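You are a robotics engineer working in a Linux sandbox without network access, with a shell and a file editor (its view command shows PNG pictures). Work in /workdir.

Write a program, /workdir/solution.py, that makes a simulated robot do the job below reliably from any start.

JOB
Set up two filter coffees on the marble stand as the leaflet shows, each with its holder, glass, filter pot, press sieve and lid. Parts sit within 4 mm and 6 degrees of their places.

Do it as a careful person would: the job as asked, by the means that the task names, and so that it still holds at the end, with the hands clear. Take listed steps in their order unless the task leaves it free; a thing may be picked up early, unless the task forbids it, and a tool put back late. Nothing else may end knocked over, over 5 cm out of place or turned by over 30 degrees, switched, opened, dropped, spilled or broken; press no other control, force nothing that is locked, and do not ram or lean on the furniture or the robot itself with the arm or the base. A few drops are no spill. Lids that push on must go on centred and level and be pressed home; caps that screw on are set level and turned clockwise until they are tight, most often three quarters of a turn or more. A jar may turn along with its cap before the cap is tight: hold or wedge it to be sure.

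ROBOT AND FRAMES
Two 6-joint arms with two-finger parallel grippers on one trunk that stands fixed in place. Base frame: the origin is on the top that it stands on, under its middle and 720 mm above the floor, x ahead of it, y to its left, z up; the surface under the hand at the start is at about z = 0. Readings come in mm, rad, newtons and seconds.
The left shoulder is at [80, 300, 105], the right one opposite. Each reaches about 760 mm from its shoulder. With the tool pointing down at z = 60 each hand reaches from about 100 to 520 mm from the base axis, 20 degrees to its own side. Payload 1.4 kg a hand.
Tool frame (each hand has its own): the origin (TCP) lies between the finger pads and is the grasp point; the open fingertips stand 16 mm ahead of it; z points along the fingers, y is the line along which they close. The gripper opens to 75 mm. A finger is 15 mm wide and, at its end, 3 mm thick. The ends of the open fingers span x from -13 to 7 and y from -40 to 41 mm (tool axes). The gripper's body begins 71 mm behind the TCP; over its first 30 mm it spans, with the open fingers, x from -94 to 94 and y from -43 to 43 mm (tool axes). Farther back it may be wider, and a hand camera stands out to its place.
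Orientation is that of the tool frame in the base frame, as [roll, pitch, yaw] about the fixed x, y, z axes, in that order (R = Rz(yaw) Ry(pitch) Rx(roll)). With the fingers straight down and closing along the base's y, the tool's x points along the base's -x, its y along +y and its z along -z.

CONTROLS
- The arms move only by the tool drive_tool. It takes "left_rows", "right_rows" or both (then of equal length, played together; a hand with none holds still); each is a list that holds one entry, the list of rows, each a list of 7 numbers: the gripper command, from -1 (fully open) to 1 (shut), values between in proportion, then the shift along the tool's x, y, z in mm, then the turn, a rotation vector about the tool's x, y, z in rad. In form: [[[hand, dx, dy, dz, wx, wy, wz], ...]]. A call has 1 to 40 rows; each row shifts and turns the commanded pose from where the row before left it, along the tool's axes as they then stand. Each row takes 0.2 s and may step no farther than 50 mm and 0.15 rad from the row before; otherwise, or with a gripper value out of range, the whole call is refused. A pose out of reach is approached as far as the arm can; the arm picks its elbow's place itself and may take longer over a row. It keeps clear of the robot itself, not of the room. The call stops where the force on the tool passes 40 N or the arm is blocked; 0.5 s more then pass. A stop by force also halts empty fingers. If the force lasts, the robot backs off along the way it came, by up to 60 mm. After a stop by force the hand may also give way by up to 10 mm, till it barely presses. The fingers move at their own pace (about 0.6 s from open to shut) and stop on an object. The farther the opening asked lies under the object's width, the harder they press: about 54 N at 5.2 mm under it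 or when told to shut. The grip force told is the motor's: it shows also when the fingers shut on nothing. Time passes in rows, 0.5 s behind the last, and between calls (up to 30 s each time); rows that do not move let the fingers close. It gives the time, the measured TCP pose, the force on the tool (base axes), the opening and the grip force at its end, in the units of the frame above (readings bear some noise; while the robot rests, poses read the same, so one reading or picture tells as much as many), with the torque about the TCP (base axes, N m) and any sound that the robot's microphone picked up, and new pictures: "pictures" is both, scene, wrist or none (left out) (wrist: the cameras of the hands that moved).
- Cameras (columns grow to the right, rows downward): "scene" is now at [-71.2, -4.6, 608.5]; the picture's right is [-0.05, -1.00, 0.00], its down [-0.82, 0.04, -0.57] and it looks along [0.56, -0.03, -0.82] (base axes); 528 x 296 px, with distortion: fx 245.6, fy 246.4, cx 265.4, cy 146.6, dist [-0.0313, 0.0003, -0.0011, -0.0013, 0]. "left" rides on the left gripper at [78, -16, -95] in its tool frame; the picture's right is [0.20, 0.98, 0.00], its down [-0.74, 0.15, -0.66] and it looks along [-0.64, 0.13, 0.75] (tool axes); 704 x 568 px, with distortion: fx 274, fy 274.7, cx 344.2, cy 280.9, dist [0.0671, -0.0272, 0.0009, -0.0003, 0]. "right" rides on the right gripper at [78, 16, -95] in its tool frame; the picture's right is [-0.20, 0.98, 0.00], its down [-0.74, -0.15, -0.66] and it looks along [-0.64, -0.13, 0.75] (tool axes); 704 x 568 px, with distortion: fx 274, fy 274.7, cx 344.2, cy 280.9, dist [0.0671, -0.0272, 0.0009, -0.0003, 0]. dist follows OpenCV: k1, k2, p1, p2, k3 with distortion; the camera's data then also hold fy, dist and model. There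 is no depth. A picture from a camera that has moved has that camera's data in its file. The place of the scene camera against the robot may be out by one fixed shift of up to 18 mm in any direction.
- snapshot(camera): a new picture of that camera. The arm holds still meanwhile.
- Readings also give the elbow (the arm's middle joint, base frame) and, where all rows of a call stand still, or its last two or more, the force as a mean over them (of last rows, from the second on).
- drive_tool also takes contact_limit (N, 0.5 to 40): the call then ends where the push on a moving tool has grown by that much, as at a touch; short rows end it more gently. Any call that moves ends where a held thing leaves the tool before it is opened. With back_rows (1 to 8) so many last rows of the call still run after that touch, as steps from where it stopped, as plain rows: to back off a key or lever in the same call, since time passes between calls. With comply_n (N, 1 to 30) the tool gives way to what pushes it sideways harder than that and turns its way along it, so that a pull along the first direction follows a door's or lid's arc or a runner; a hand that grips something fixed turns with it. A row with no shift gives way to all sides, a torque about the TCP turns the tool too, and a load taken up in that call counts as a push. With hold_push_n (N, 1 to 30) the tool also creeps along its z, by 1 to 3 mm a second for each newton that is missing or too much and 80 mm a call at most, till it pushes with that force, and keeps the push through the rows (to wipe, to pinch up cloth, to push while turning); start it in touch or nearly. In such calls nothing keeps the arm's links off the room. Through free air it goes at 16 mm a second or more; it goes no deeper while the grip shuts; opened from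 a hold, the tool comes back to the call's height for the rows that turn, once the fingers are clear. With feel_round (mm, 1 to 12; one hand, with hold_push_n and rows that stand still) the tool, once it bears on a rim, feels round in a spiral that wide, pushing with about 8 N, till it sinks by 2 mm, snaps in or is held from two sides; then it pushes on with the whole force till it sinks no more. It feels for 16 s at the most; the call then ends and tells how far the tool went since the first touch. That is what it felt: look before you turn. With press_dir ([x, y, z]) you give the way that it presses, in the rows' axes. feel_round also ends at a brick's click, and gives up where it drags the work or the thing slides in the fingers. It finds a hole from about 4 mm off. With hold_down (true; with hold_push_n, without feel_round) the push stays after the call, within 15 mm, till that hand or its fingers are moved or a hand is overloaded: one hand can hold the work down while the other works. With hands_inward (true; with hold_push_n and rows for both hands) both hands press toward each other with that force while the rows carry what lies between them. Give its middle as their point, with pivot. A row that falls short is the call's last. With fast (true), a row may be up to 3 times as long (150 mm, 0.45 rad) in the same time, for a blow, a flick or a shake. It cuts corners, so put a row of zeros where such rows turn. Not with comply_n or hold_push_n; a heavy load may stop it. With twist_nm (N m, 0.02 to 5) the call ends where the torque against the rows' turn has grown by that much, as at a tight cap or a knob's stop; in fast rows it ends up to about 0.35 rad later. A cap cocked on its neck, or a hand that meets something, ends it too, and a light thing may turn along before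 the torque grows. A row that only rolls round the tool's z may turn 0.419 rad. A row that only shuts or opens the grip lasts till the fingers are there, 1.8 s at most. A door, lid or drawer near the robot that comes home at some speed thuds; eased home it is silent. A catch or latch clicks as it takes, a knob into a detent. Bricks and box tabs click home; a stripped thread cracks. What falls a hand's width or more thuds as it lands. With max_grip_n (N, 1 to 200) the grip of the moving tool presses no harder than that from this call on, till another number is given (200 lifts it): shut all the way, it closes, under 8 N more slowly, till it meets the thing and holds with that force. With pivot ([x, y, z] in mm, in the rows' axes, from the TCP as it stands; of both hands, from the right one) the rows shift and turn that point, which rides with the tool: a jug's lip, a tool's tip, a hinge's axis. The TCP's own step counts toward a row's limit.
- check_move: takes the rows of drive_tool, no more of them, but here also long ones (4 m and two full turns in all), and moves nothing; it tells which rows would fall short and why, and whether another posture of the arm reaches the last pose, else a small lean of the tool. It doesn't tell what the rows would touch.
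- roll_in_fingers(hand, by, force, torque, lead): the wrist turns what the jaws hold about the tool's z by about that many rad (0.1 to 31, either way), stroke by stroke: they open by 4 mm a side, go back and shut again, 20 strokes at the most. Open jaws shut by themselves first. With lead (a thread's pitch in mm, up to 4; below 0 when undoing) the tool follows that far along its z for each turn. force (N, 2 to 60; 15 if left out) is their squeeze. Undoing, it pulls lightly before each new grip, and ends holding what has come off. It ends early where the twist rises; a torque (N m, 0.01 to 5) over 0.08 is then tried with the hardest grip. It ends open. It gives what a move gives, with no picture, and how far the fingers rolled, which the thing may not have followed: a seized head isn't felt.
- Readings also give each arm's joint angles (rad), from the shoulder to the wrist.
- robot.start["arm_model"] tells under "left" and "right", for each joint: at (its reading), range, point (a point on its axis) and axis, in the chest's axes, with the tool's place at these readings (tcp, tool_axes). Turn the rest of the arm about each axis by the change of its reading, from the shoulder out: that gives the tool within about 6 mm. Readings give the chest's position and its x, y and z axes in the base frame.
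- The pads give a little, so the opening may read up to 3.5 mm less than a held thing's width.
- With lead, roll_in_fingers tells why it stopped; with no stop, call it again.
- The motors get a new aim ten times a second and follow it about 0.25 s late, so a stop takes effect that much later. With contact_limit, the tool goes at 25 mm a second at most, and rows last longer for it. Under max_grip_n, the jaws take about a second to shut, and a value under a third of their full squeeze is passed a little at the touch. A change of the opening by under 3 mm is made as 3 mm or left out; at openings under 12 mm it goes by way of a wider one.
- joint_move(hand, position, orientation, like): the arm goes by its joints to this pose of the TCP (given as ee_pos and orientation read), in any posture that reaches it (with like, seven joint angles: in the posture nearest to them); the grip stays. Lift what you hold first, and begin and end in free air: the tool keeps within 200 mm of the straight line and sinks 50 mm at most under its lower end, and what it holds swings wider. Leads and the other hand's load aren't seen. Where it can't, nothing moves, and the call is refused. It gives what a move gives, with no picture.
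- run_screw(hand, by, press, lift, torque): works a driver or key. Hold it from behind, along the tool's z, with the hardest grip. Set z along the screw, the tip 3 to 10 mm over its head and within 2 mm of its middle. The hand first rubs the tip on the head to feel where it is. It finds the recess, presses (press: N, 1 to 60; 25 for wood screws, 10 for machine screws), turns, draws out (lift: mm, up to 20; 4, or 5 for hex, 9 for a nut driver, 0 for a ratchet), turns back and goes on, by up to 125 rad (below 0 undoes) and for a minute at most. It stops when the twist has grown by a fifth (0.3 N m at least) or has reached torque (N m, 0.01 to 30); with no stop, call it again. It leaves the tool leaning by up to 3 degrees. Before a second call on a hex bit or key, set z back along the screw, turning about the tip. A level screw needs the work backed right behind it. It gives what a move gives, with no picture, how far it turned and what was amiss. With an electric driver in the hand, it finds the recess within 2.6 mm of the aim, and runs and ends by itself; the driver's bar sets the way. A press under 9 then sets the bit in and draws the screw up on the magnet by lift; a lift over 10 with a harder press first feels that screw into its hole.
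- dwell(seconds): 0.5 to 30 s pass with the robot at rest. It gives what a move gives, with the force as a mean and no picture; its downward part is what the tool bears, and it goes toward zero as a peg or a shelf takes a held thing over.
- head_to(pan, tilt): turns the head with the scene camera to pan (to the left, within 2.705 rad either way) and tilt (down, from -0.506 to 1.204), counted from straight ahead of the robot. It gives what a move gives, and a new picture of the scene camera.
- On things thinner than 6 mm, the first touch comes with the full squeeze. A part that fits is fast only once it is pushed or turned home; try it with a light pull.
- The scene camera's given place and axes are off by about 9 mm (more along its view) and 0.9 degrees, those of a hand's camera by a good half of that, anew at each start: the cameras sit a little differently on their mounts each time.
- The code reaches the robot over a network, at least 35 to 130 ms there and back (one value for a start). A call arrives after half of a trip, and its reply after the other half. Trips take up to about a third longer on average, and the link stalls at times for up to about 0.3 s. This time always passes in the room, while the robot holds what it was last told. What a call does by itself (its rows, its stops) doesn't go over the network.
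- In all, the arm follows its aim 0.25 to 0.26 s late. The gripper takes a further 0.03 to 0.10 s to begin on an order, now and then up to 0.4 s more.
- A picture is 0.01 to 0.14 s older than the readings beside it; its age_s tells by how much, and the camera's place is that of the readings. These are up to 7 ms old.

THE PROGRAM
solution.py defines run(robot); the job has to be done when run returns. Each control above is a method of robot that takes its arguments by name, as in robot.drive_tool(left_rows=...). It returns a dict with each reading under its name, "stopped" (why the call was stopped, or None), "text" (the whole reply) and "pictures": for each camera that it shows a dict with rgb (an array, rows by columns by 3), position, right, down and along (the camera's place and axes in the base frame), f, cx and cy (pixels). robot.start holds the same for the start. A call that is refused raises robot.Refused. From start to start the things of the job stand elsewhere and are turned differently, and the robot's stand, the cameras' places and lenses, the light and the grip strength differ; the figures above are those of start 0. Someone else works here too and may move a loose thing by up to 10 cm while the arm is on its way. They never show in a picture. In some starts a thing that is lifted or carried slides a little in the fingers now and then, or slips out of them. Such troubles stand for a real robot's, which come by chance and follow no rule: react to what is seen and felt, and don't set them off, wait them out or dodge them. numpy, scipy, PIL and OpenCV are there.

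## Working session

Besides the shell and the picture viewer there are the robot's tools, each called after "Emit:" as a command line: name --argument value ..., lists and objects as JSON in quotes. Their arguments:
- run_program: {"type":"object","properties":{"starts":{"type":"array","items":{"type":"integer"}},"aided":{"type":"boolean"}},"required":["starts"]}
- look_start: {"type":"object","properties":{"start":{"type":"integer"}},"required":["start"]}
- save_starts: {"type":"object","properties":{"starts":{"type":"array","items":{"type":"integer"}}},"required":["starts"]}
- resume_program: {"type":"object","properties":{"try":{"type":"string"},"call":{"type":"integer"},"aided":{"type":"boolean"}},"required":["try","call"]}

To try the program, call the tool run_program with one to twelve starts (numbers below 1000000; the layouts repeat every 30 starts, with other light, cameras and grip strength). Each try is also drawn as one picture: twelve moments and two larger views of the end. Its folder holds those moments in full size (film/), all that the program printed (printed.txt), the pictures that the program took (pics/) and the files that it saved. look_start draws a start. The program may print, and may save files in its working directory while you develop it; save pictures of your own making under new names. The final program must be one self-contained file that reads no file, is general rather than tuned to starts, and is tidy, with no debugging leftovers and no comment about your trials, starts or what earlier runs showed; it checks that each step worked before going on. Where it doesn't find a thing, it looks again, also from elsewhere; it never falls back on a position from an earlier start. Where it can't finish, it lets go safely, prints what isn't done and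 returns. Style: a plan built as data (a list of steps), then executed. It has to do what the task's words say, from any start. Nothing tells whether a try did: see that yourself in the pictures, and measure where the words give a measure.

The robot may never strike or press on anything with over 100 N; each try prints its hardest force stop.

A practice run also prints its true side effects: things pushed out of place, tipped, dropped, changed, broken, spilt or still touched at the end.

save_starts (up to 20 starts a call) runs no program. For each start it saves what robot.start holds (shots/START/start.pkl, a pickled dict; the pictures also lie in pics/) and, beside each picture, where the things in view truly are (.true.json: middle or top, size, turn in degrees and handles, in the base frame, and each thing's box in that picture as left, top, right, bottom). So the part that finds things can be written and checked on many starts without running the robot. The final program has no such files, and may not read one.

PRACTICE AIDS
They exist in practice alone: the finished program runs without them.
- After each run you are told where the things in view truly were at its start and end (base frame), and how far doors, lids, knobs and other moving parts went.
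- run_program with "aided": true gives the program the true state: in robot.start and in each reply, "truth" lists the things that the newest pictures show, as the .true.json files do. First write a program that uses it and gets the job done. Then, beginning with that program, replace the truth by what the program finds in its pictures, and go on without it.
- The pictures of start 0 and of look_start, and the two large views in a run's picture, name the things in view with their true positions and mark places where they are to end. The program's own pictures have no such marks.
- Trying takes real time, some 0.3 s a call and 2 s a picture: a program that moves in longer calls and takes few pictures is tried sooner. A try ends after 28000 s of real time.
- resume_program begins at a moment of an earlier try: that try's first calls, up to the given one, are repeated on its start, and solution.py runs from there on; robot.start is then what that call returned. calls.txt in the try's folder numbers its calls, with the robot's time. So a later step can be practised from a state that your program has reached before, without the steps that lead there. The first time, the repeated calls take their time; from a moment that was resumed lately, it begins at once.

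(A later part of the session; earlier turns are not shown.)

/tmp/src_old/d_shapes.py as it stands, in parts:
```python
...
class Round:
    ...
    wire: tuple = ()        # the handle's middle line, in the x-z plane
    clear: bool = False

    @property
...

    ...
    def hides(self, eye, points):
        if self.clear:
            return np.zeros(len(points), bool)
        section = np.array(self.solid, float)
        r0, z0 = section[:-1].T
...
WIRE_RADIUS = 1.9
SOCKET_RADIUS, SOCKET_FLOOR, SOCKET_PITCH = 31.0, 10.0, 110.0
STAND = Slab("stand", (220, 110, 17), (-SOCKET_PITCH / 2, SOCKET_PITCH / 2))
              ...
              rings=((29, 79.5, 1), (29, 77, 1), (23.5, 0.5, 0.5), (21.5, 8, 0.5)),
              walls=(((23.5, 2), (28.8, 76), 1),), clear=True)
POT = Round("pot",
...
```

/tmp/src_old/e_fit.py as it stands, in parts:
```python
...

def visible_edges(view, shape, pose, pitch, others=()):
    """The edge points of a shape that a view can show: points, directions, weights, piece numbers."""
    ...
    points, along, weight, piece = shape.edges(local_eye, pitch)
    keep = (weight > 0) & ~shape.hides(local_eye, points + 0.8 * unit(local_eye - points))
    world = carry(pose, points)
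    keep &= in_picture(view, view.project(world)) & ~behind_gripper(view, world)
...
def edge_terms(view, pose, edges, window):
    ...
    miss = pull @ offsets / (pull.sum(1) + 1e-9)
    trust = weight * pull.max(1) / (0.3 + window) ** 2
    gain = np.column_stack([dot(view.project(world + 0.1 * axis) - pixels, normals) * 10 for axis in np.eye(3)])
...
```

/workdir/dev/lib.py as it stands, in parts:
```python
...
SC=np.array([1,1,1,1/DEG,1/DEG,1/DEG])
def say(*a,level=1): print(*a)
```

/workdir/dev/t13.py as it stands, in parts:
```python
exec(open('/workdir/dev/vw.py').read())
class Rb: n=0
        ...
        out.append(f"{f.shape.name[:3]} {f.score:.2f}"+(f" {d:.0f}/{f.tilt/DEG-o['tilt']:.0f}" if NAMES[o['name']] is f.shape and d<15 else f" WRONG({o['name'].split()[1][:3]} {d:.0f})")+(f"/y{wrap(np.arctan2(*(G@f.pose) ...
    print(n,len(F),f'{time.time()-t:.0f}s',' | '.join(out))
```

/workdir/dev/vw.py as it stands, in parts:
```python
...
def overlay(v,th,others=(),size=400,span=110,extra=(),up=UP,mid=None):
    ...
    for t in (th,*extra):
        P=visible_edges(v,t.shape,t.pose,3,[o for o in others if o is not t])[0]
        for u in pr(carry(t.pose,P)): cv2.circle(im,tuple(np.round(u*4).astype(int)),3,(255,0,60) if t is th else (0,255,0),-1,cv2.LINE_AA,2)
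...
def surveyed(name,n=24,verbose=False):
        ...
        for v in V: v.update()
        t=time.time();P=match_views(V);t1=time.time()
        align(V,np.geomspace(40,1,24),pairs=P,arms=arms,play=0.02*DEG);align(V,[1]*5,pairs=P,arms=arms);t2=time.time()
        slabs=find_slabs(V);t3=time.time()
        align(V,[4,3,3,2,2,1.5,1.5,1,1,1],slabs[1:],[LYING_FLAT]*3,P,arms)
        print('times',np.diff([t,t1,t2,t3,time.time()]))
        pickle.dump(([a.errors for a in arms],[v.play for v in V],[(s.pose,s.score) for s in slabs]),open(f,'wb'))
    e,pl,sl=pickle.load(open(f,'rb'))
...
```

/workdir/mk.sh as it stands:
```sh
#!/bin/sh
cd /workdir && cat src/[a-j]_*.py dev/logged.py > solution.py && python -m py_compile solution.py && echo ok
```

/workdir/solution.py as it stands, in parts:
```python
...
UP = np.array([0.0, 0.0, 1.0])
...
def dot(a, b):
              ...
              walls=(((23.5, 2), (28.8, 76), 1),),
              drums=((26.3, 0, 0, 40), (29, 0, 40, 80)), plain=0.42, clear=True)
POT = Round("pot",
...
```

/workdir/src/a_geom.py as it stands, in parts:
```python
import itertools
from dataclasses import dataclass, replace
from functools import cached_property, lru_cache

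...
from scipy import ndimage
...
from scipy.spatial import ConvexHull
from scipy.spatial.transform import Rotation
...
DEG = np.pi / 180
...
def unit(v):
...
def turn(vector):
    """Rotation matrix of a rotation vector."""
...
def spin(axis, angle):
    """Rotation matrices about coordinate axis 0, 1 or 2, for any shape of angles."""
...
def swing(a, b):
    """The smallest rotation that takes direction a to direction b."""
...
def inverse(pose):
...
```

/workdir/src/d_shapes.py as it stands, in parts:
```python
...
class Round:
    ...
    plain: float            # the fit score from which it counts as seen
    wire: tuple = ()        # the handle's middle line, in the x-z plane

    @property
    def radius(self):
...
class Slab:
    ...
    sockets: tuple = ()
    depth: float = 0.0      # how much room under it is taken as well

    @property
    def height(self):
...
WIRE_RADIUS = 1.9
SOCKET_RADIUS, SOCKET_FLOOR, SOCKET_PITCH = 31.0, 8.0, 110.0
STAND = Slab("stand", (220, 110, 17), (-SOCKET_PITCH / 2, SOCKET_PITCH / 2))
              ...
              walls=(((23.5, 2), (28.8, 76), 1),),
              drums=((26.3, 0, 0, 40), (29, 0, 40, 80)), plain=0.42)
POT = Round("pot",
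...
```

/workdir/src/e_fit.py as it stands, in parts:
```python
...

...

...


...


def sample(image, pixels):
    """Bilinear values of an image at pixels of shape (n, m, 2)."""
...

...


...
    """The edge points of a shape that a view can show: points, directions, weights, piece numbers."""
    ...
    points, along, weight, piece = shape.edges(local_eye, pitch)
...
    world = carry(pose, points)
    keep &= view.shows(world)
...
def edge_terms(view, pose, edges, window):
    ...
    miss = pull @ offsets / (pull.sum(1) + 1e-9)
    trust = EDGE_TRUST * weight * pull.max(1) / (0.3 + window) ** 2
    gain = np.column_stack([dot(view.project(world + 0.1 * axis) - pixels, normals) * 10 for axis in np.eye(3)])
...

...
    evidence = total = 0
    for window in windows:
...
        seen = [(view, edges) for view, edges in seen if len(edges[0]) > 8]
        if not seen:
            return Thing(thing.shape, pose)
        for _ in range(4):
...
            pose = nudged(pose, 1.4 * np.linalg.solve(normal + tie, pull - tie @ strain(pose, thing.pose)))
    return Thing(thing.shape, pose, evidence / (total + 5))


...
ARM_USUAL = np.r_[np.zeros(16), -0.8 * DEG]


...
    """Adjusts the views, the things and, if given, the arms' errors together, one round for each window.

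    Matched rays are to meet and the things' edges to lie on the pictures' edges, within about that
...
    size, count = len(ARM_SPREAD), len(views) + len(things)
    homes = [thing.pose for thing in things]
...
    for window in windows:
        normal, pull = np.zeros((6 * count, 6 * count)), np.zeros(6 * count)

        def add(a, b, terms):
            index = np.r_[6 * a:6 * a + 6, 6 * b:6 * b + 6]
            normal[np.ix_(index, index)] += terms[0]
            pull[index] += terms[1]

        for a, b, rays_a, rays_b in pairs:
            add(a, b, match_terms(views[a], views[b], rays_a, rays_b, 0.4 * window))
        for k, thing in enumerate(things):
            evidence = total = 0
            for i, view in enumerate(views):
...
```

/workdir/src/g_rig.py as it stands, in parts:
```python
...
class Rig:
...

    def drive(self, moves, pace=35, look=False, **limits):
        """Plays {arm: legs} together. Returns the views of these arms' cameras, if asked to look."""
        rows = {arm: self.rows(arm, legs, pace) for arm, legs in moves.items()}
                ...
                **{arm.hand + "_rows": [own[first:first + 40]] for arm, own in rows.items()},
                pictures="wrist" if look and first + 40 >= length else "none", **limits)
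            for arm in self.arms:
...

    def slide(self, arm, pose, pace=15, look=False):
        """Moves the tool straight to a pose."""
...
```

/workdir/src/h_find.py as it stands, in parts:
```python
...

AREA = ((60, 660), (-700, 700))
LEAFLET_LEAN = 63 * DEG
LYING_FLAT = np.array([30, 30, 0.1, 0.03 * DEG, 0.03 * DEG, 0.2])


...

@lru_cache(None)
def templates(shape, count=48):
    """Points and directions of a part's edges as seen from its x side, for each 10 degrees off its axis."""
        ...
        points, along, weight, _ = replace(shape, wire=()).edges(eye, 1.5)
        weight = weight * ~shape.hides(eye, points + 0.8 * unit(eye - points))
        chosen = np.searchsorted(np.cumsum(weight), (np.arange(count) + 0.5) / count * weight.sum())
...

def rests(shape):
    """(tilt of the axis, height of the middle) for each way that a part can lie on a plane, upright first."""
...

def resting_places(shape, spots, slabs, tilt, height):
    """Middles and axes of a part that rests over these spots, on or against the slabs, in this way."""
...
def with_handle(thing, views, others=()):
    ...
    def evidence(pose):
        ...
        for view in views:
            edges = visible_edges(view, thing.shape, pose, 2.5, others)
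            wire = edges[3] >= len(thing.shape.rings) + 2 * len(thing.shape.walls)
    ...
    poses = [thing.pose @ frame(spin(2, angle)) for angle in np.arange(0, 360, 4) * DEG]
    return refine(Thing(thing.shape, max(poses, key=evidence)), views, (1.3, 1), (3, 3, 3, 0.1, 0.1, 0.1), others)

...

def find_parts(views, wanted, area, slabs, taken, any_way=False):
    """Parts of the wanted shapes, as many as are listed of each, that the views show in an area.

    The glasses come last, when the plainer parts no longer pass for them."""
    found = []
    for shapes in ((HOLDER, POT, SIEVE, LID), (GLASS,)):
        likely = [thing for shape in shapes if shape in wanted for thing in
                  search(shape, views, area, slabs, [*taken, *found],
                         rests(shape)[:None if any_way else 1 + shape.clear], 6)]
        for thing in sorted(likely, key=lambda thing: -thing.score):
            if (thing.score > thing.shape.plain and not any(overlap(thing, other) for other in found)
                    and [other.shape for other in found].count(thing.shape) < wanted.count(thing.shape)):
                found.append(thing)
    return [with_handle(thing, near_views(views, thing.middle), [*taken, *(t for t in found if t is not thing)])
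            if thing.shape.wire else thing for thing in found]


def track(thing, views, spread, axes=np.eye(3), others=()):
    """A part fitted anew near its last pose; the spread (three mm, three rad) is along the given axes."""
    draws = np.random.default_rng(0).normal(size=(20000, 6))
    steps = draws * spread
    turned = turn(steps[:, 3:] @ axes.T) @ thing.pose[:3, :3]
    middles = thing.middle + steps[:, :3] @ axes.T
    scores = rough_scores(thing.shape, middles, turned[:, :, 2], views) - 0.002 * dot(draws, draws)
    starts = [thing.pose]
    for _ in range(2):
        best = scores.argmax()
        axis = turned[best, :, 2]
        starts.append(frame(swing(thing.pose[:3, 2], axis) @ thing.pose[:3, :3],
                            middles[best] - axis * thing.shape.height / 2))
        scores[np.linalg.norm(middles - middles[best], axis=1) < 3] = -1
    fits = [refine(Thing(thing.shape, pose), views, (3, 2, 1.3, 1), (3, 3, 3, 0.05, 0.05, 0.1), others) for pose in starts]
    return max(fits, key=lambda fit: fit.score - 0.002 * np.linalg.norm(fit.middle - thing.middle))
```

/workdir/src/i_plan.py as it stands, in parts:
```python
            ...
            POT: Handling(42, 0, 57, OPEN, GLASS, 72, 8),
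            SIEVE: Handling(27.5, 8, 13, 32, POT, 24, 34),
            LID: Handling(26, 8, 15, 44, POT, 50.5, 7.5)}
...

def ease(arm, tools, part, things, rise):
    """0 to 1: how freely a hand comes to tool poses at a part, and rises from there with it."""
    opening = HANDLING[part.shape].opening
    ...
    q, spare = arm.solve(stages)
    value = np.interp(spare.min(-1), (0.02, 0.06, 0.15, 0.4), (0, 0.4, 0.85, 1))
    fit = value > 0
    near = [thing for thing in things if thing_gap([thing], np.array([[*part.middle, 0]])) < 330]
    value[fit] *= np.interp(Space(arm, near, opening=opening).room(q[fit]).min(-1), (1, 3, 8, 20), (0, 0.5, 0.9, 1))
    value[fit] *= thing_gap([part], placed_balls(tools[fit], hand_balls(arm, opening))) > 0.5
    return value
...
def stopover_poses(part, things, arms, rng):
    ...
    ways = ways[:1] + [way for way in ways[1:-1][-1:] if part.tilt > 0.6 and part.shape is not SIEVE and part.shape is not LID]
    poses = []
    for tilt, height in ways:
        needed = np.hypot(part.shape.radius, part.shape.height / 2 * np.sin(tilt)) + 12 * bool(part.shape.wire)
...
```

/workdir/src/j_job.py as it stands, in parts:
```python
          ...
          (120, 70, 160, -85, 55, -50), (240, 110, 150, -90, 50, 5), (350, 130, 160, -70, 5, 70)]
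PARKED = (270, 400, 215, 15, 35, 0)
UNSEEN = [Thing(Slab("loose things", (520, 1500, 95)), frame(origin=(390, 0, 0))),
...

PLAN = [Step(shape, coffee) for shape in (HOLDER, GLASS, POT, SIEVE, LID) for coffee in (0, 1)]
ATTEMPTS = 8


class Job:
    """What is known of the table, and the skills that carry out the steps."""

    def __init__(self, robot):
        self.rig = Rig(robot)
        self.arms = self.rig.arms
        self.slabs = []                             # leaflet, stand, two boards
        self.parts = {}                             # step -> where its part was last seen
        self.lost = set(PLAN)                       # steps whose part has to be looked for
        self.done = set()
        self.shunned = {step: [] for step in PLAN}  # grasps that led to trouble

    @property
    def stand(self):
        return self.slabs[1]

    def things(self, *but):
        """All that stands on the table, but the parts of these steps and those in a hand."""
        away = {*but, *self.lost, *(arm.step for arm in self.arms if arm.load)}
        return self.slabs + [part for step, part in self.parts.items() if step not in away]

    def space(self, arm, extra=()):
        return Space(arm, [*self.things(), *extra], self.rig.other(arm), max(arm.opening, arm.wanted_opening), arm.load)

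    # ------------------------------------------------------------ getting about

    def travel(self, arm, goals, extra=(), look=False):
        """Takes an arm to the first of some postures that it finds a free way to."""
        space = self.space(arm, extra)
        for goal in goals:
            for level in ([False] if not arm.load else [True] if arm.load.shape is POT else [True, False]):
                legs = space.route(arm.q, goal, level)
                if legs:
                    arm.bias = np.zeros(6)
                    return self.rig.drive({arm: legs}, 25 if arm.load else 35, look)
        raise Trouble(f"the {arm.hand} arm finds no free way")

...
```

```bash
cd /workdir && python - <<'E'
s=open('src/e_fit.py').read()
s=s.replace('''def sample(image, pixels):''','''def leeway(shifts, turns, axes=np.eye(3), lever=np.zeros(3)):
    """Six likely errors of a pose, as columns: shifts (mm) along some axes, and turns (degrees) about them.

    The lever leads from the middle of the turns to the origin of the pose."""
    turning = axes * turns * DEG
    return np.block([[axes * shifts, np.cross(turning.T, lever).T], [np.zeros((3, 3)), turning]])


UNKNOWN = leeway((3, 3, 2.5), (6, 6, 6))
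LEANING = leeway((3, 3, 1), (2, 2, 4))
RESTING = leeway((3, 3, 0.5), (0.4, 0.4, 4))
STACKED = leeway((1.2, 1.2, 0.2), (0.2, 0.2, 0.7))
LYING_FLAT = leeway((30, 30, 0.1), (0.03, 0.03, 10))
EDGE_TRUST = 0.2        # neighbouring points of an edge share most of their errors


def sample(image, pixels):''')
s=s.replace("trust = weight * pull.max(1)","trust = EDGE_TRUST * weight * pull.max(1)")
a=s.index('def refine(');
s=s[:a]+'''def refine(thing, views, windows, give, others=(), start=None):
    """The thing moved within a leeway until its edges lie on the pictures' edges, for each window (pixels)."""
    pose, tie = thing.pose if start is None else start, np.linalg.inv(give @ give.T)
    evidence = total = 0
    for window in windows:
        seen = [(view, visible_edges(view, thing.shape, pose, others)) for view in views]
        seen = [(view, edges) for view, edges in seen if len(edges[0]) > 8]
        if not seen:
            return Thing(thing.shape, pose)
        for _ in range(4):
            normal, pull, evidence, total = map(sum, zip(*(edge_terms(v, pose, e, window) for v, e in seen)))
            pose = nudged(pose, 1.4 * np.linalg.solve(normal + tie, pull - tie @ strain(pose, thing.pose)))
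    return Thing(thing.shape, pose, evidence / (total + 5))


ARM_SPREAD = np.r_[np.array([1.5, 1, 1, 2.5, 2, 4]) * DEG, [6] * 3, [0.4 * DEG] * 3, 5, 5, 3, 0.3 * DEG, 0.5 * DEG]
ARM_USUAL = np.r_[np.zeros(16), -0.8 * DEG]


def align(views, windows, things=(), gives=(), pairs=(), arms=(), play=0.12 * DEG, others=()):
    """Adjusts the views, the things and, if given, the arms' errors together, one round for each window.

    Matched rays are to meet and the things' edges to lie on the pictures' edges, within about that
    many pixels. Each thing is tied by its leeway to the pose it came with."""
    size, count = len(ARM_SPREAD), len(views) + len(things)
    homes = [thing.pose for thing in things]
    give = block_diag(play * np.eye(6 * len(views)), *gives, *[np.diag(ARM_SPREAD)] * len(arms))
    tie = np.linalg.inv(give @ give.T)
    for window in windows:
        normal, pull = np.zeros((6 * count, 6 * count)), np.zeros(6 * count)

        def add(a, b, terms):
            index = np.r_[6 * a:6 * a + 6, 6 * b:6 * b + 6]
            normal[np.ix_(index, index)] += terms[0]
            pull[index] += terms[1]

        for a, b, rays_a, rays_b in pairs:
            add(a, b, match_terms(views[a], views[b], rays_a, rays_b, 0.4 * window))
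        for k, thing in enumerate(things):
            evidence = total = 0
            for i, view in enumerate(views):
                edges = visible_edges(view, thing.shape, thing.pose, [t for t in (*things, *others) if t is not thing])
                if len(edges[0]) > 8:
                    own, own_pull, seen, weight = edge_terms(view, thing.pose, edges, window)
                    link = np.hstack([-np.eye(6), np.eye(6)])
                    link[:3, 3:6] = np.cross(np.eye(3), thing.pose[:3, 3] - view.pose[:3, 3])
                    add(i, len(views) + k, (link.T @ own @ link, link.T @ own_pull))
                    evidence, total = evidence + seen, total + weight
            thing.score = evidence / (total + 5)
        slopes = np.eye(6 * count, len(tie))
        for i, view in enumerate(views):
            own = view.arm.camera_slopes(view.arm.true_joints(view.motors))
            slopes[6 * i:6 * i + 6, 6 * i:6 * i + 6] = own[:, :6]
            if arms:
                first = 6 * count + size * arms.index(view.arm)
                slopes[6 * i:6 * i + 6, first:first + size] = own
        state = np.concatenate([view.play for view in views] + [strain(t.pose, h) for t, h in zip(things, homes)]
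                               + [arm.errors - ARM_USUAL for arm in arms])
        step = np.linalg.solve(slopes.T @ normal @ slopes + tie, slopes.T @ pull - tie @ state)
        for k, arm in enumerate(arms):
            arm.adjust(arm.errors + step[6 * count + size * k:][:size])
        for thing, own in zip(things, step[6 * len(views):6 * count].reshape(-1, 6)):
            thing.pose = nudged(thing.pose, own)
        for view, own in zip(views, step[:6 * count].reshape(-1, 6)):
            view.play = view.play + own
            view.update()


def calibrate(views, arms):
    """Finds the errors of arms and cameras from the spots that several views show; returns these matches."""
    for band, windows in ((0.2, (40, 3, 16)), (0.06, (12, 2, 10)), (0.015, (4, 1, 8))):
        pairs = match_views(views, band)
        align(views, np.geomspace(*windows), pairs=pairs, arms=arms, play=0.05 * DEG)
    return pairs
'''
s=s.replace("def visible_edges(view, shape, pose, pitch, others=()):","def visible_edges(view, shape, pose, others=(), pitch=2.5):")
s=s.replace("""    keep = (weight > 0) & ~shape.hides(local_eye, points + 0.8 * unit(local_eye - points))
""","""    keep = (weight > 0) & ~hides_own(shape, local_eye, points)
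""")
s=s.replace('''def visible_edges(''','''def hides_own(shape, eye, points):
    return shape.hides(eye, points + 0.8 * unit(eye - points)) & (shape is not GLASS)


def visible_edges(''')
open('src/e_fit.py','w').write(s)
s=open('src/a_geom.py').read()
s=s.replace("from scipy.spatial import ConvexHull","from scipy.linalg import block_diag\nfrom scipy.spatial import ConvexHull")
open('src/a_geom.py','w').write(s)
s=open('src/d_shapes.py').read()
s=s.replace("""        if self.clear:
            return np.zeros(len(points), bool)
""","").replace("    clear: bool = False\n","").replace(", clear=True","").replace("31.0, 10.0, 110.0","31.0, 8.0, 110.0")
open('src/d_shapes.py','w').write(s)
E
grep -n "replace(shape\|clear\b" src/*.py | cut -c1-160
```

```text
src/f_room.py:3:# ---------------------------------------------------------------- keeping clear of things
src/h_find.py:32:    """Poses of a level outline, clear of things already taken, inside which that mix of tones rises most."""
src/h_find.py:72:        points, along, weight, _ = replace(shape, wire=()).edges(eye, 1.5)
src/h_find.py:174:        fitted = refine(Thing(replace(shape, wire=()), pose), near_views(views, middles[best]), (2.5, 1.5, 1),
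src/h_find.py:193:                         rests(shape)[:None if any_way else 1 + shape.clear], 6)]
src/i_plan.py:65:    """Poses, clear of everything, in which a part could be set down on the way."""
src/i_plan.py:136:    clear = thing_gap(space.things, line)
src/i_plan.py:138:        clear = np.minimum(clear, ball_gap(line, space.other))
src/i_plan.py:139:    worth = np.minimum(spare, 0.3) + clear.clip(-25, 8) / 20 - distance / 250
src/j_job.py:184:        """Comes to a part, looking twice on the way, grips it and lifts it clear."""
src/j_job.py:212:        """Lifts a held part straight up until it is clear of things."""
```

```bash
cd /workdir && python - <<'E'
s=open('src/e_fit.py').read()
s=s.replace("& (shape is not GLASS)","& (not shape.clear)")
open('src/e_fit.py','w').write(s)
s=open('src/d_shapes.py').read()
s=s.replace("""in the x-z plane
""","""in the x-z plane
    clear: bool = False     # whether its far side shows through
""").replace("plain=0.42)","plain=0.42, clear=True)").replace("""is taken as well
""","""is taken as well
    clear = False
""")
open('src/d_shapes.py','w').write(s)
s=open('src/h_find.py').read()
s=s.replace("LYING_FLAT = np.array([30, 30, 0.1, 0.03 * DEG, 0.03 * DEG, 0.2])\n","")
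s=s.replace("weight = weight * ~shape.hides(eye, points + 0.8 * unit(eye - points))","weight = weight * ~hides_own(shape, eye, points)")
s=s.replace("visible_edges(view, thing.shape, pose, 2.5, others)","visible_edges(view, thing.shape, pose, others)")
s=s.replace("(1.3, 1), (3, 3, 3, 0.1, 0.1, 0.1), others)","(1.3, 1), LEANING, others)")
s=s.replace("""(2.5, 1.5, 1),
                        (4, 4, 3, 0.12, 0.12, 0.12), taken)""","""(2.5, 1.5, 1),
                        UNKNOWN, taken)""")
s=s.replace("def rests(shape):","@lru_cache(None)\ndef rests(shape):")
s=s.replace('''def resting_places(''','''def settled(thing, grounds=(0, BOARD.height)):
    """A part laid exactly as it would rest on one of some level grounds, if it nearly does; and its leeway."""
    axis = thing.pose[:3, 2]
    off, tilt, height = min((max(abs(thing.tilt - tilt) / (4.5 * DEG), abs(thing.middle[2] - ground - height) / 3.5),
                             tilt, ground + height) for tilt, height in rests(thing.shape) for ground in grounds)
    if off > 1:
        return thing, LEANING
    wanted = np.cos(tilt) * UP + np.sin(tilt) * unit(axis * (1, 1, 0))
    origin = np.array([*thing.middle[:2], height]) - wanted * thing.shape.height / 2
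    return Thing(thing.shape, frame(swing(axis, wanted) @ thing.pose[:3, :3], origin), thing.score), RESTING


def resting_places(''')
a=s.index('def find_parts(')
s=s[:a]+'''def find_parts(views, wanted, area, slabs, taken, any_way=False):
    """Parts of the wanted shapes, as many as are listed of each, that the views show in an area.

    The glasses come after the plainer parts, which might pass for them; what they hide comes last."""
    found = []

    def lacking(shape):
        return wanted.count(shape) > [thing.shape for thing in found].count(shape)

    for shapes in ((HOLDER, POT, SIEVE, LID), (GLASS,), PARTS):
        likely = [thing for shape in filter(lacking, shapes) for thing in
                  search(shape, views, area, slabs, [*taken, *found],
                         rests(shape)[:None if any_way else 1 + shape.clear], 6)]
        for thing in sorted(likely, key=lambda thing: -thing.score):
            if thing.score > thing.shape.plain and lacking(thing.shape) and not any(overlap(thing, t) for t in found):
                found.append(thing)
    return [with_handle(thing, near_views(views, thing.middle), [*taken, *(t for t in found if t is not thing)])
            if thing.shape.wire else thing for thing in found]


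def track(thing, views, give, others=()):
    """A part fitted anew, within a few times its leeway from its last pose."""
    draws = np.random.default_rng(0).normal(size=(20000, 6)) * np.linspace(0.7, 2.5, 20000)[:, None]
    steps = draws @ give.T
    poses = frame(turn(steps[:, 3:]) @ thing.pose[:3, :3], thing.pose[:3, 3] + steps[:, :3])
    middles = carry(poses, thing.shape.height / 2 * UP[None])[:, 0]
    scores = rough_scores(thing.shape, middles, poses[:, :3, 2], views) - 0.001 * dot(draws, draws)
    starts = [thing.pose]
    for _ in range(2):
        best = scores.argmax()
        starts.append(frame(swing(thing.pose[:3, 2], poses[best, :3, 2]) @ thing.pose[:3, :3], poses[best, :3, 3]))
        scores[np.linalg.norm(middles - middles[best], axis=1) < 3] = -1
    fits = [refine(thing, views, (3, 2, 1.3, 1), give, others, start) for start in starts]
    return max(fits, key=lambda fit: fit.score - 0.002 * np.sum(np.linalg.solve(give, strain(fit.pose, thing.pose)) ** 2))
'''
open('src/h_find.py','w').write(s)
s=open('dev/vw.py').read()
s=s.replace("visible_edges(v,t.shape,t.pose,3,[o for o in others if o is not t])","visible_edges(v,t.shape,t.pose,[o for o in others if o is not t],3)")
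s=s.replace("""t=time.time();P=match_views(V);t1=time.time()
        align(V,np.geomspace(40,1,24),pairs=P,arms=arms,play=0.02*DEG);align(V,[1]*5,pairs=P,arms=arms);t2=time.time()""","t=t1=time.time();P=calibrate(V,arms);t2=time.time()")
s=s.replace("align(V,[4,3,3,2,2,1.5,1.5,1,1,1],slabs[1:],[LYING_FLAT]*3,P,arms)","align(V,np.geomspace(4,0.9,10),slabs[1:],[LYING_FLAT]*3,P,arms)")
s=s.replace("        print('times',np.diff([t,t1,t2,t3,time.time()]))\n","")
open('dev/vw.py','w').write(s)
s=open('dev/t13.py').read()
s=s.replace("print(n,len(F),","print(n,np.array([s.score for s in slabs[1:]]),len(F),")
open('dev/t13.py','w').write(s)
E
rm runs/*/cal.pkl runs/*/pairs.pkl; export OMP_NUM_THREADS=1; python dev/t13.py 0 & python dev/t13.py 1 > /tmp/b; wait; cat /tmp/b
```

```text
008_start0 [0.9  0.68 0.59] 10 20s lid 0.86 0/0 | pot 0.80 1/-0 | pot 0.78 1/1 | hol 0.68 2/2/y-2 | hol 0.72 1/1/y0 | lid 0.73 1/1 | sie 0.68 1/1 | sie 0.67 2/1 | gla 0.54 1/0 | gla 0.51 1/1
009_start4 [0.88 0.72 0.67] 10 20s pot 0.85 2/1 | hol 0.76 1/1/y-2 | lid 0.79 1/0 | pot 0.77 1/0 | hol 0.75 2/1/y0 | lid 0.73 2/1 | sie 0.67 2/-0 | sie 0.67 2/0 | gla 0.67 2/0 | gla 0.60 4/-1
009_start6 [0.86 0.62 0.64] 10 19s pot 0.83 1/1 | lid 0.80 2/2 | hol 0.71 1/1/y1 | lid 0.76 1/-0 | hol 0.67 2/3/y-2 | sie 0.67 1/0 | pot 0.66 2/2 | sie 0.62 2/1 | gla 0.57 2/0 | gla 0.57 1/1
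009_start13 [0.9  0.66 0.63] 10 19s pot 0.83 1/0 | lid 0.80 1/0 | hol 0.75 3/1/y-1 | hol 0.72 2/1/y1 | lid 0.76 1/-1 | pot 0.73 2/0 | sie 0.64 1/1 | sie 0.62 1/1 | gla 0.67 2/1 | gla 0.57 1/0
009_start19 [0.76 0.56 0.59] 10 19s pot 0.74 2/1 | lid 0.71 2/1 | hol 0.62 4/2/y-1 | hol 0.64 2/1/y1 | pot 0.66 1/1 | lid 0.65 2/1 | sie 0.65 3/-1 | sie 0.52 1/1 | gla 0.66 4/1 | gla 0.48 3/0
009_start1 [0.84 0.74 0.7 ] 10 20s pot 0.86 1/1 | lid 0.85 1/1 | pot 0.82 1/-0 | lid 0.79 2/2 | hol 0.75 1/2/y-1 | hol 0.72 2/1/y-0 | sie 0.72 1/0 | sie 0.65 2/1 | gla 0.65 1/0 | gla 0.58 2/-0
009_start5 [0.87 0.7  0.73] 10 21s pot 0.83 1/1 | lid 0.83 1/1 | lid 0.77 1/-0 | hol 0.70 2/1/y1 | hol 0.67 2/3/y1 | sie 0.70 1/1 | pot 0.62 1/1 | sie 0.61 2/1 | gla 0.55 3/0 | gla 0.51 3/-0
009_start9 [0.88 0.69 0.64] 9 19s pot 0.87 1/1 | lid 0.84 1/0 | hol 0.75 3/2/y3 | lid 0.78 1/1 | hol 0.73 1/3/y1 | pot 0.77 2/1 | sie 0.70 3/1 | gla 0.68 2/0 | gla 0.67 3/-0
009_start15 [0.9  0.66 0.58] 10 20s lid 0.80 2/1 | pot 0.79 2/1 | pot 0.78 1/0 | hol 0.74 2/1/y2 | hol 0.72 2/1/y-0 | lid 0.68 1/0 | sie 0.62 1/0 | sie 0.51 2/0 | gla 0.66 2/1 | gla 0.59 2/1
```

```bash
cd /workdir && python - <<'E'
s=open('src/g_rig.py').read()
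s=s.replace('''    def drive(self, moves, pace=35, look=False, **limits):
        """Plays {arm: legs} together. Returns the views of these arms' cameras, if asked to look."""''','''    def drive(self, moves, pace=35, look=False):
        """Plays {arm: legs} together. Returns the views of these arms' cameras, if asked to look."""''')
s=s.replace('''pictures="wrist" if look and first + 40 >= length else "none", **limits)''','''pictures="wrist" if look and first + 40 >= length else "none", max_grip_n=GRIP_FORCE)''')
a=s.index('    def slide(')
s=s[:a]+'''    def relax(self, arm):
        """Takes the command back to where the tool is."""
        self.drive({arm: [np.array([arm.q] * 2)]})

    def check_free(self, arm):
        """The joints are soft: a tool that lags far behind its command has met something."""
        lag = strain(arm.aim, arm.read_pose(self.reply))
        if lag[2] < -10 or np.linalg.norm(lag[:2]) > 16:
            arm.bias = np.zeros(6)
            self.relax(arm)
            raise Trouble(f"the {arm.hand} hand has met something")

    def slide(self, arm, pose, pace=15, look=False):
        """Moves the tool straight to a pose."""
        q, spare = arm.solve(np.concatenate([arm.pose[None], straight(arm.pose, pose, 10)]))
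        if spare[1:].min() < -0.02:
            raise Trouble("a straight move leads out of reach")
        views = self.drive({arm: [q]}, pace, look)
        self.check_free(arm)
        return views

    def steer(self, arm, pose, share=(0.8, 0.8, 0.8, 0.5, 0.5, 0.5)):
        """Moves the tool to a nearby pose, and takes a share of what it misses into the next commands."""
        self.drive({arm: [np.array([arm.solve(pose)[0]] * 2)]})
        miss = strain(pose, arm.pose)
        arm.bias = np.clip(arm.bias + miss * share, -BIAS_LIMIT, BIAS_LIMIT)
        return miss

    def settle(self, arm, pose, within, tries=5):
        """Steers the tool until it stands within a distance (mm) of a pose, twice as much in height."""
        for _ in range(tries):
            miss = self.steer(arm, pose)
            say(f'      steer {miss*SC}')  #dev
            self.check_free(arm)
            if np.linalg.norm(miss[:3] / (1, 1, 2)) < within:
                break

    def grip(self, arm, opening):
        if opening != arm.wanted_opening:
            arm.wanted_opening = opening
            self.drive({arm: []})
'''
open('src/g_rig.py','w').write(s)

s=open('src/j_job.py').read()
a=s.index('PLAN = [Step(')
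s=s[:a]+'''PLAN = [Step(shape, coffee) for shape in (HOLDER, GLASS, POT, SIEVE, LID) for coffee in (0, 1)]
ATTEMPTS = 9
ALLOWED = np.array([4.0, 4.0, 6 * DEG, 6 * DEG])     # aside, in height, in tilt, in turn
PRESS = 9.0                                          # how far (mm) the command leads a part that is pressed home


class Job:
    """What is known of the table, and the skills that carry out the steps."""

    def __init__(self, robot):
        self.rig = Rig(robot)
        self.arms = self.rig.arms
        self.slabs = []                             # leaflet, stand, two boards
        self.parts = {}                             # step -> where its part was last seen
        self.lost = set(PLAN)                       # steps whose part has to be looked for
        self.done = set()
        self.tries = dict.fromkeys(PLAN, 0)
        self.shunned = {step: [] for step in PLAN}  # grasps that led to trouble

    @property
    def stand(self):
        return self.slabs[1]

    def things(self, *but):
        """All that stands on the table, but the parts of these steps and those in a hand."""
        away = {*but, *self.lost, *(arm.step for arm in self.arms if arm.load)}
        return self.slabs + [part for step, part in self.parts.items() if step not in away]

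    def stack(self, step):
        """The stand and the parts on it, up to that of a step."""
        return [self.stand] if step is None else self.stack(step.base) + [self.parts[step]]

    def place(self, step):
        """The pose that the leaflet gives a part on the stand."""
        if step.base:
            return shifted(self.place(step.base), HANDLING[step.shape].seat * UP)
        x = STAND.sockets[step.coffee]
        return self.stand.pose @ frame(spin(2, np.pi * (x < 0)), (x, 0, SOCKET_FLOOR))

    def seat(self, step):
        """That pose, moved along with the part under it, but for half a millimetre."""
        if step.base is None:
            return self.place(step)
        aside = (self.parts[step.base].pose - self.place(step.base))[:3, 3] * (1, 1, 0)
        return shifted(self.place(step), aside - unit(aside) * min(0.5, np.linalg.norm(aside)))

    def misfit(self, step):
        """How far a part is from its place: aside, in height, in tilt and in turn, as shares of what is allowed."""
        part, place = self.parts[step], self.place(step)
        off = part.middle - Thing(step.shape, place).middle
        turned = strain(part.pose, place)[5] if step.shape.wire else 0
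        return np.abs([np.linalg.norm(off[:2]), off[2], part.tilt, turned]) / ALLOWED

    # ------------------------------------------------------------ getting about

    def space(self, arm, extra=()):
        return Space(arm, [*self.things(), *extra], self.rig.other(arm), arm.opening, arm.load)

    def travel(self, arm, goals, extra=(), look=False):
        """Takes an arm to the first of some postures that it finds a free way to."""
        space = self.space(arm, extra)
        for goal in goals:
            for level in ([False] if not arm.load else [True] if arm.load.shape is POT else [True, False]):
                legs = space.route(arm.q, goal, level)
                if legs:
                    arm.bias = np.zeros(6)
                    views = self.rig.drive({arm: legs}, 25 if arm.load else 35, look)
                    self.rig.check_free(arm)
                    return views
        raise Trouble(f"the {arm.hand} arm finds no free way")

    def park(self, arm, extra=()):
        goals = [posture(arm, *pose) for pose in PARKED]
        if joint_travel(arm.q, goals).min() > 25:
            space = self.space(arm, extra)
            self.travel(arm, sorted(goals, key=lambda goal: -min(space.room(goal), TRAVEL_ROOM)), extra)

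    def draw_off(self, arm, direction, least):
        """Moves a hand straight on in a direction, by at least so far if it can, until it is clear of things."""
        q, spare = arm.solve(shifted(arm.pose, np.outer(np.arange(5, 90, 5), direction)))
        worth = np.minimum(self.space(arm).room(q), TRAVEL_ROOM) + np.minimum(np.arange(5, 90, 5), least)
        worth[np.minimum.accumulate(spare) < 0.01] = -np.inf
        if np.isfinite(worth.max()):
            self.rig.slide(arm, arm.chain(q[worth.argmax()])[0], 10)

    # ------------------------------------------------------------ looking

    def tour(self, things):
        """Views from all survey poses that both hands can get to among these things."""
        views = []
        for pose in SURVEY:
            moves = {arm: Space(arm, [*things, MIDDLE_WALL]).route(arm.q, posture(arm, *pose)) for arm in self.arms}
            if any(moves.values()):
                views += self.rig.drive({arm: legs for arm, legs in moves.items() if legs}, look=True)
        return views

    def survey(self):
        """Calibrates arms and cameras on the room, and finds the stand and the parts."""
        for arm in self.arms:
            arm.adjust(ARM_USUAL)
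        self.rig.drive({arm: [arm.q - np.outer((0, 0.15), np.eye(6)[1])] for arm in self.arms})
        views = self.tour(UNSEEN)
        pairs = calibrate(views, self.arms)
        self.slabs = find_slabs(views)
        align(views, np.geomspace(4, 0.9, 10), self.slabs[1:], [LYING_FLAT] * 3, pairs, self.arms)
        say('slabs', *[f'{s.score:.2f}' for s in self.slabs[1:]], 'matches', sum(len(p[2]) for p in pairs))  #dev
        ends = carry(self.stand.pose, np.outer(STAND.sockets, (1, 0, 0)))
        reach = [[np.linalg.norm((end - arm.base)[:2]) for end in ends] for arm in self.arms]
        if max(reach[0][0], reach[1][1]) > max(reach[0][1], reach[1][0]):
            self.stand.pose = self.stand.pose @ frame(spin(2, np.pi))
        self.seek(views, AREA, False)
        case('survey', None, views, self)  #dev
        for arm in self.arms:
            self.park(arm, UNSEEN[:1])

    def seek(self, views, area, any_way):
        """Finds lost parts in an area and gives them to the steps, the left ones to the left coffee."""
        found = find_parts(views, [step.shape for step in self.lost], area, self.slabs[1:],
                           [thing for thing in self.things() if thing.shape is not BOARD], any_way)
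        for part in sorted(found, key=lambda part: -abs(part.middle[1] - self.stand.middle[1])):
            side = int(part.middle[1] < self.stand.middle[1])
            step = min((step for step in self.lost if step.shape is part.shape), key=lambda step: step.coffee != side)
            self.parts[step] = part
            self.lost.remove(step)
            say(f'found {step} {part.score:.2f} {part.middle} tilt {part.tilt/DEG:.0f}')  #dev

    def lose(self, step):
        self.lost.add(step)
        self.done.discard(step)

    def look_around(self, point, danger):
        """Views of the surroundings of a point from several sides."""
        views = []
        for arm in sorted(self.arms, key=lambda arm: np.linalg.norm(point - arm.base)):
            self.park(self.rig.other(arm), danger)
            options = viewpoints(self.space(arm, danger), point, (260, 320, 400))
            for _ in range(4):
                if len(options) and len(views) < 6:
                    with suppress(Trouble):
                        views += self.travel(arm, options[:4], danger, look=True)
                    eyes = (arm.chain(options)[0] @ arm.mount)[:, :3, 3]
                    options = options[np.linalg.norm(eyes - (arm.pose @ arm.mount)[:3, 3], axis=1) > 130]
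        return views

    def locate(self, step):
        """Looks for a part round where it was last seen, then all over the table."""
        last = [self.parts[step].middle[:2]] if step in self.parts else []
        hint = last[0] if last else self.slabs[2 + step.coffee].middle[:2]
        for x, y in last + sorted(SEARCH_SPOTS, key=lambda spot: np.linalg.norm(spot - hint)):
            views = self.look_around(np.array([x, y, 30]), UNSEEN[:1])
            self.seek(views, ((x - 160, x + 160), (y - 160, y + 160)), True)
            case('locate', step, views, self)  #dev
            if step not in self.lost:
                return
        raise Trouble(f"{step} is not to be found")

    def sight(self, step, views, give=None):
        """Fits a part anew in some views; one that they don't show counts as lost."""
        part, usual = settled(self.parts[step], (0, BOARD.height, self.place(step)[2, 3]))
        part = track(part, views, usual if give is None else give, self.things(step))
        say(f'   sight {step.shape.name} {part.score:.2f} moved {part.middle-self.parts[step].middle} tilt {part.tilt/DEG:.1f}')  #dev
        if part.score < part.shape.plain:
            case('unseen', step, views, self)  #dev
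            self.lose(step)
            raise Trouble(f"{step} is not where it was")
        self.parts[step] = part
        case('sight', step, views, self)  #dev
        return part

    def fit_on(self, part, give, bases, views):
        """Measures a part against the stand and the parts under it, which are measured anew with it."""
        before = [b.pose for b in (part, *bases)]  #dev
        align(views, (3, 2, 1.5, 1.2, 1, 1, 1), [part, *bases], [give] + [STACKED] * len(bases),
              others=[thing for thing in self.things() if thing not in (part, *bases)])
        say('   fit', *[f'| {b.shape.name} {b.score:.2f} {strain(b.pose,p)[:3]}' for b,p in zip((part,*bases),before)])  #dev

    # ------------------------------------------------------------ taking

    def take(self, step, arm, grasp):
        """Comes to a part, looking twice on the way, grips it and lifts it clear."""
        handling = HANDLING[step.shape]

        def aim(views):
            part = self.sight(step, views)
            if not ease(arm, (part.pose @ grasp)[None], part, self.things(step), 25, 2)[0]:
                raise Trouble(f"{step} can't be taken this way")
            return part.pose @ grasp

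        self.park(self.rig.other(arm))
        self.rig.grip(arm, handling.opening)
        tool = aim(self.travel(arm, [arm.solve(backed(self.parts[step].pose @ grasp, BACK_OFF))[0]], look=True))
        tool = aim(self.rig.slide(arm, backed(tool, 0.5 * BACK_OFF), look=True))
        self.rig.steer(arm, backed(tool, 0.4 * BACK_OFF))
        self.rig.slide(arm, backed(tool, 4), 10)
        self.rig.settle(arm, tool, 1.3, 3)
        self.rig.grip(arm, 0)
        say(f'   gripped {arm.opening} {self.rig.reply[arm.hand+"_gripper_force"]} miss {strain(tool,arm.pose)[:3]}')  #dev
        if abs(arm.opening - handling.width) > 4:
            self.lose(step)
            raise Trouble(f"the fingers missed {step}")
        arm.load, arm.step = gripped(step.shape, inverse(arm.pose) @ self.parts[step].pose), step
        self.draw_off(arm, UP, 20)

    # ------------------------------------------------------------ putting

    def holds(self, arm, goal, rise):
        """Tool poses that put the held part at a goal, best first, and the ease of the best."""
        load = arm.load
        upright = goal[2, 2] > 0.99 and not load.shape.wire
        spins = frame(spin(2, [0] if load.shape.wire else np.arange(0, 360, 5 if upright else 2) * DEG))
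        tools = goal @ spins @ inverse(load.pose)
        worth = ease(arm, tools, Thing(load.shape, goal), self.things(), rise, 2)
        return tools[np.argsort(-worth)[:np.count_nonzero(worth)]], worth.max()

    def tool_for(self, arm, goal):
        """The tool pose nearest to the present one that puts the held part at a goal."""
        if arm.load.shape.wire:
            return goal @ inverse(arm.load.pose)
        held = arm.pose @ arm.load.pose
        return frame(swing(held[:3, 2], goal[:3, 2]) @ held[:3, :3], goal[:3, 3]) @ inverse(arm.load.pose)

    def watch(self, arm, point):
        """Brings the other hand's camera to look at a point, square to this hand's."""
        other = self.rig.other(arm)
        across = (arm.pose @ arm.mount)[:3, 3] - point
        with suppress(Trouble):
            self.travel(other, viewpoints(self.space(other), point, (170, 200, 240, 300, 380), across)[:6])

    def gauge(self, arm, bases):
        """Measures the held part and the things under it in both hands' pictures."""
        views = self.rig.look(*self.arms)
        held = Thing(arm.load.shape, arm.pose @ arm.load.pose)
        give = leeway_in_hand(held, arm.pose)
        held = track(held, views, give, self.things())
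        self.fit_on(held, give / 2, bases, views)
        say(f'   gauge {held.score:.2f} slid {strain(inverse(arm.pose)@held.pose,arm.load.pose)*SC}')  #dev
        arm.load = Thing(held.shape, inverse(arm.pose) @ held.pose)
        self.parts[arm.step] = held
        case('gauge', arm.step, views, self)  #dev

    def lower(self, arm, tool, insertion):
        """Lowers the held part until it presses on something; tells how far above its goal it stays."""
        height, miss = insertion + 2.5, np.zeros(6)
        while miss[2] > -PRESS and height > -2 * PRESS:
            height -= 2.5 if height > insertion - 3 else 5
            pressing = height < 0 or miss[2] < -5
            miss = self.rig.steer(arm, shifted(tool, height * UP), 0.5 * np.array([1, 1, 0, 0, 0, 0]) * (not pressing))
            say(f'      down {height} {miss*SC} F {self.rig.reply[arm.hand+"_ft_force"]}')  #dev
        height -= miss[2]
        self.rig.steer(arm, shifted(tool, (height - 1) * UP), np.zeros(6))
        say(f'   lowered to {height:.1f}')  #dev
        return height

    def release(self, arm):
        """Opens the fingers, at first only so far that the part can't roll off, and draws them back."""
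        handling = HANDLING[arm.load.shape]
        self.parts[arm.step], arm.load = Thing(arm.load.shape, arm.pose @ arm.load.pose), None
        if self.parts[arm.step].tilt > 0.5:
            self.rig.grip(arm, handling.width + 6)
            self.rig.relax(arm)
        self.rig.grip(arm, handling.opening)
        self.draw_off(arm, -arm.pose[:3, 2], 45)

    def bring(self, arm, goal, insertion):
        """Carries the held part over a goal and has the other hand watch."""
        tools, _ = self.holds(arm, goal, insertion + HOVER)
        self.park(self.rig.other(arm))
        self.travel(arm, arm.solve(shifted(tools[::3][:4], (insertion + HOVER) * UP))[0])
        self.watch(arm, goal[:3, 3] + (insertion + 10) * UP)

    def approach(self, arm, goal, height, within):
        """Steers the held part to a height over a goal; returns the tool pose for the goal."""
        tool = self.tool_for(arm, goal)
        if not ease(arm, tool[None], Thing(arm.load.shape, goal), self.things(), height, 3)[0]:
            raise Trouble(f"{arm.step} can't be put down as it is held")
        if gap(arm.pose, shifted(tool, height * UP))[0] > 8:
            self.rig.steer(arm, shifted(tool, (height + 7) * UP))
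        self.rig.settle(arm, shifted(tool, height * UP), within)
        return tool

    def put_aside(self, arm, goal):
        """Sets the held part down at a stopover."""
        step = arm.step
        self.bring(arm, goal, 0)
        self.gauge(arm, [])
        self.lower(arm, self.approach(arm, goal, 4, 2), 0)
        self.release(arm)
        self.parts[step] = Thing(step.shape, shifted(self.parts[step].pose, (goal - self.parts[step].pose)[2, 3] * UP))
        self.sight(step, self.rig.look(*self.arms))

    def put_home(self, arm):
        """Puts the held part into its seat, and checks that it sits in its place."""
        step = arm.step
        insertion, bases = HANDLING[step.shape].insertion, self.stack(step.base)
        self.bring(arm, self.seat(step), insertion)
        for height, within in ((6, 1.5), (3, 0.7)):
            self.gauge(arm, bases)
            tool = self.approach(arm, self.seat(step), insertion + height, within)
        if self.lower(arm, tool, insertion) > 4:
            raise Trouble(f"{step} did not go down into its seat")
        self.release(arm)
        views = self.rig.look(*self.arms)
        self.fit_on(self.sight(step, views, LEANING * 1.5), LEANING, bases, views)
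        misfit = self.misfit(step)
        say(f'   released {misfit*ALLOWED*SC[1:5]} {strain(self.parts[step].pose,self.place(step))[:3]}')  #dev
        if misfit[1:3].max() < 1:
            self.parts[step] = settled(self.parts[step], [self.place(step)[2, 3]], 1.5)[0]
            self.fit_on(self.parts[step], RESTING / 2, bases, views)
            misfit = self.misfit(step)
        say(f'   placed {misfit*ALLOWED*SC[1:5]} {strain(self.parts[step].pose,self.place(step))[:3]}')  #dev
        case('placed', step, views, self)  #dev
        if misfit.max() > (0.7 if self.tries[step] < 5 else 1):
            raise Trouble(f"{step} is not exactly in its place")
        self.done.add(step)

    def set_down(self, arm):
        """Gets rid of the held part at the stopover that is easiest as it is held."""
        held = Thing(arm.load.shape, arm.pose @ arm.load.pose)
        poses = stopover_poses(held, self.things(), self.arms, np.random.default_rng(self.tries[arm.step]))
        self.put_aside(arm, max(poses, key=lambda pose: self.holds(arm, pose, HOVER)[1] * (2 + pose[2, 2])))

    # ------------------------------------------------------------ carrying out the plan

    def work_on(self, step):
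        """One move towards the end of a step."""
        insertion = HANDLING[step.shape].insertion
        for arm in self.arms:
            if arm.load:
                fits = arm.step == step and self.holds(arm, self.seat(step), insertion + HOVER)[1] > 0
                return self.put_home(arm) if fits and self.tries[step] % 4 else self.set_down(arm)
        if step in self.lost:
            self.locate(step)
        goal = self.seat(step)
        arm, grasp, target = plan_move(self.parts[step], goal, self.things(step), self.arms, self.shunned[step])
        self.shunned[step].append((arm, self.parts[step].pose @ grasp))
        self.take(step, arm, grasp)
        self.shunned[step].pop()
        return self.put_home(arm) if target is goal else self.put_aside(arm, target)

    def recover(self):
        """After trouble: notes a part that has left the fingers, and takes the hands out of tight spots."""
        for arm in self.arms:
            if arm.load and arm.opening < HANDLING[arm.load.shape].width - 8:
                self.parts[arm.step] = Thing(arm.load.shape, arm.pose @ arm.load.pose)
                self.lose(arm.step)
                arm.load = None
            with suppress(Trouble):
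                if arm.load:
                    self.draw_off(arm, UP, 5)
                elif arm.wanted_opening == 0 or self.space(arm, UNSEEN[:1]).room(arm.q) < 0:
                    self.rig.grip(arm, max(arm.wanted_opening, min(arm.opening + 20, OPEN)))
                    self.draw_off(arm, -arm.pose[:3, 2], 40)

    def carry_out(self, plan):
        """Works on the first step that isn't done, until all are or one has used up its attempts."""
        while step := next((step for step in plan if step not in self.done), None):
            if self.tries[step] == ATTEMPTS:
                return
            self.tries[step] += 1
            say(f'{step} try {self.tries[step]}')  #dev
            try:
                self.work_on(step)
            except Trouble as trouble:
                print(f"{str(trouble).capitalize()}.")
                say('!!', trouble)  #dev
                self.recover()

    def stand_back(self):
        """Puts down what is still held and takes both hands away."""
        for arm in self.arms * 2:
            try:
                if arm.load:
                    self.set_down(arm)
            except Trouble:
                self.recover()
        for arm in self.arms:
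            with suppress(Trouble):
                self.park(arm)


def run(robot):
    job = Job(robot)
    try:
        job.survey()
        job.carry_out(PLAN)
    except (Trouble, robot.Refused) as trouble:
        print(f"Giving up: {trouble}")
    job.stand_back()
    left = [str(step) for step in PLAN if step not in job.done]
    print(f"Not in place: {', '.join(left)}." if left else "Both filter coffees are set up.")
'''
s=s.replace("PARKED = (270, 400, 215, 15, 35, 0)","PARKED = [(270, 400, 215, 15, 35, 0), (170, 480, 215, 55, 35, 0)]\nSEARCH_SPOTS = list(itertools.product((210, 430), range(-500, 501, 250)))")
open('src/j_job.py','w').write(s)

s=open('src/a_geom.py').read()
s=s.replace("import itertools\n","import itertools\nfrom contextlib import suppress\n")
open('src/a_geom.py','w').write(s)
s=open('src/h_find.py').read()
s=s.replace("def settled(thing, grounds=(0, BOARD.height)):","def settled(thing, grounds, within=1):").replace("    if off > 1:\n","    if off > within:\n")
s=s.replace("AREA = ((60, 660), (-700, 700))","AREA = ((80, 640), (-660, 660))")
open('src/h_find.py','w').write(s)
s=open('src/i_plan.py').read()
s=s.replace('''def ease(arm, tools, part, things, rise):
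    """0 to 1: how freely a hand comes to tool poses at a part, and rises from there with it."""''','''def gripped(shape, pose):
    """A part at a pose in the tool frame, as the closing pads centre it and turn it square to them."""
    point = carry(pose, HANDLING[shape].grip_height * UP[None])[0] * (1, 0, 1)
    axes = swing(pose[:3, 2], unit(pose[:3, 2] * (1, 0, 1))) @ pose[:3, :3]
    return Thing(shape, frame(axes, point - HANDLING[shape].grip_height * axes[:, 2]))


def leeway_in_hand(part, tool):
    """A held part may slide along the pads and turn about the line between them, but hardly otherwise."""
    axis = part.pose[:3, 2]
    side = unit(np.cross(tool[:3, 1], axis))
    axes = np.column_stack([side, np.cross(axis, side), axis])
    return leeway((2.5, 1, 2.5), (1, 5, 4), axes, -HANDLING[part.shape].grip_height * axis)


def ease(arm, tools, part, things, rise, grace=0):
    """0 to 1: how freely a hand comes to tool poses at a part, and rises from there with it.

    A grace (mm, and hundredths of a rad) lowers the demands, for a way that has been begun."""''')
s=s.replace("np.interp(spare.min(-1), (0.02,","np.interp(spare.min(-1) + grace / 100, (0.02,")
s=s.replace(".room(q[fit]).min(-1), (1, 3, 8, 20), (0, 0.5, 0.9, 1))",".room(q[fit]).min(-1) + grace,\n                            (1, 3, 8, 20), (0, 0.5, 0.9, 1))")
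s=s.replace("hand_balls(arm, opening))) > 0.5","hand_balls(arm, opening))) + grace > 0.5")
s=s.replace("SIEVE: Handling(27.5, 8, 13, 32,","SIEVE: Handling(27.5, 8, 13, 28,")
s=s.replace("    poses = []\n    for tilt, height in ways:","    poses = []\n    for tilt, height in ways:")
open('src/i_plan.py','w').write(s)
s=open('dev/logged.py').read()
s+='''_cases=open('cases.pkl','wb')
_init=View.__init__
def _v(self,*a): _init(self,*a);self.call=ROBOT.n
View.__init__=_v
def case(kind,step,views,job):
    pickle.dump(dict(kind=kind,step=step and PLAN.index(step),call=ROBOT.n,views=[(v.call,v.arm.hand,v.play) for v in views],errors=[a.errors for a in job.arms],
        slabs=[(s.pose,s.score) for s in job.slabs],parts={PLAN.index(s):(p.pose,p.score) for s,p in job.parts.items() if s not in job.lost},
        done=[PLAN.index(s) for s in job.done],tools=[a.pose for a in job.arms],loads=[a.load and a.load.pose for a in job.arms]),_cases);_cases.flush()
'''
open('dev/logged.py','w').write(s)
E
echo "def case(*a): pass" >> dev/lib.py; ./mk.sh
```

```text
ok
```

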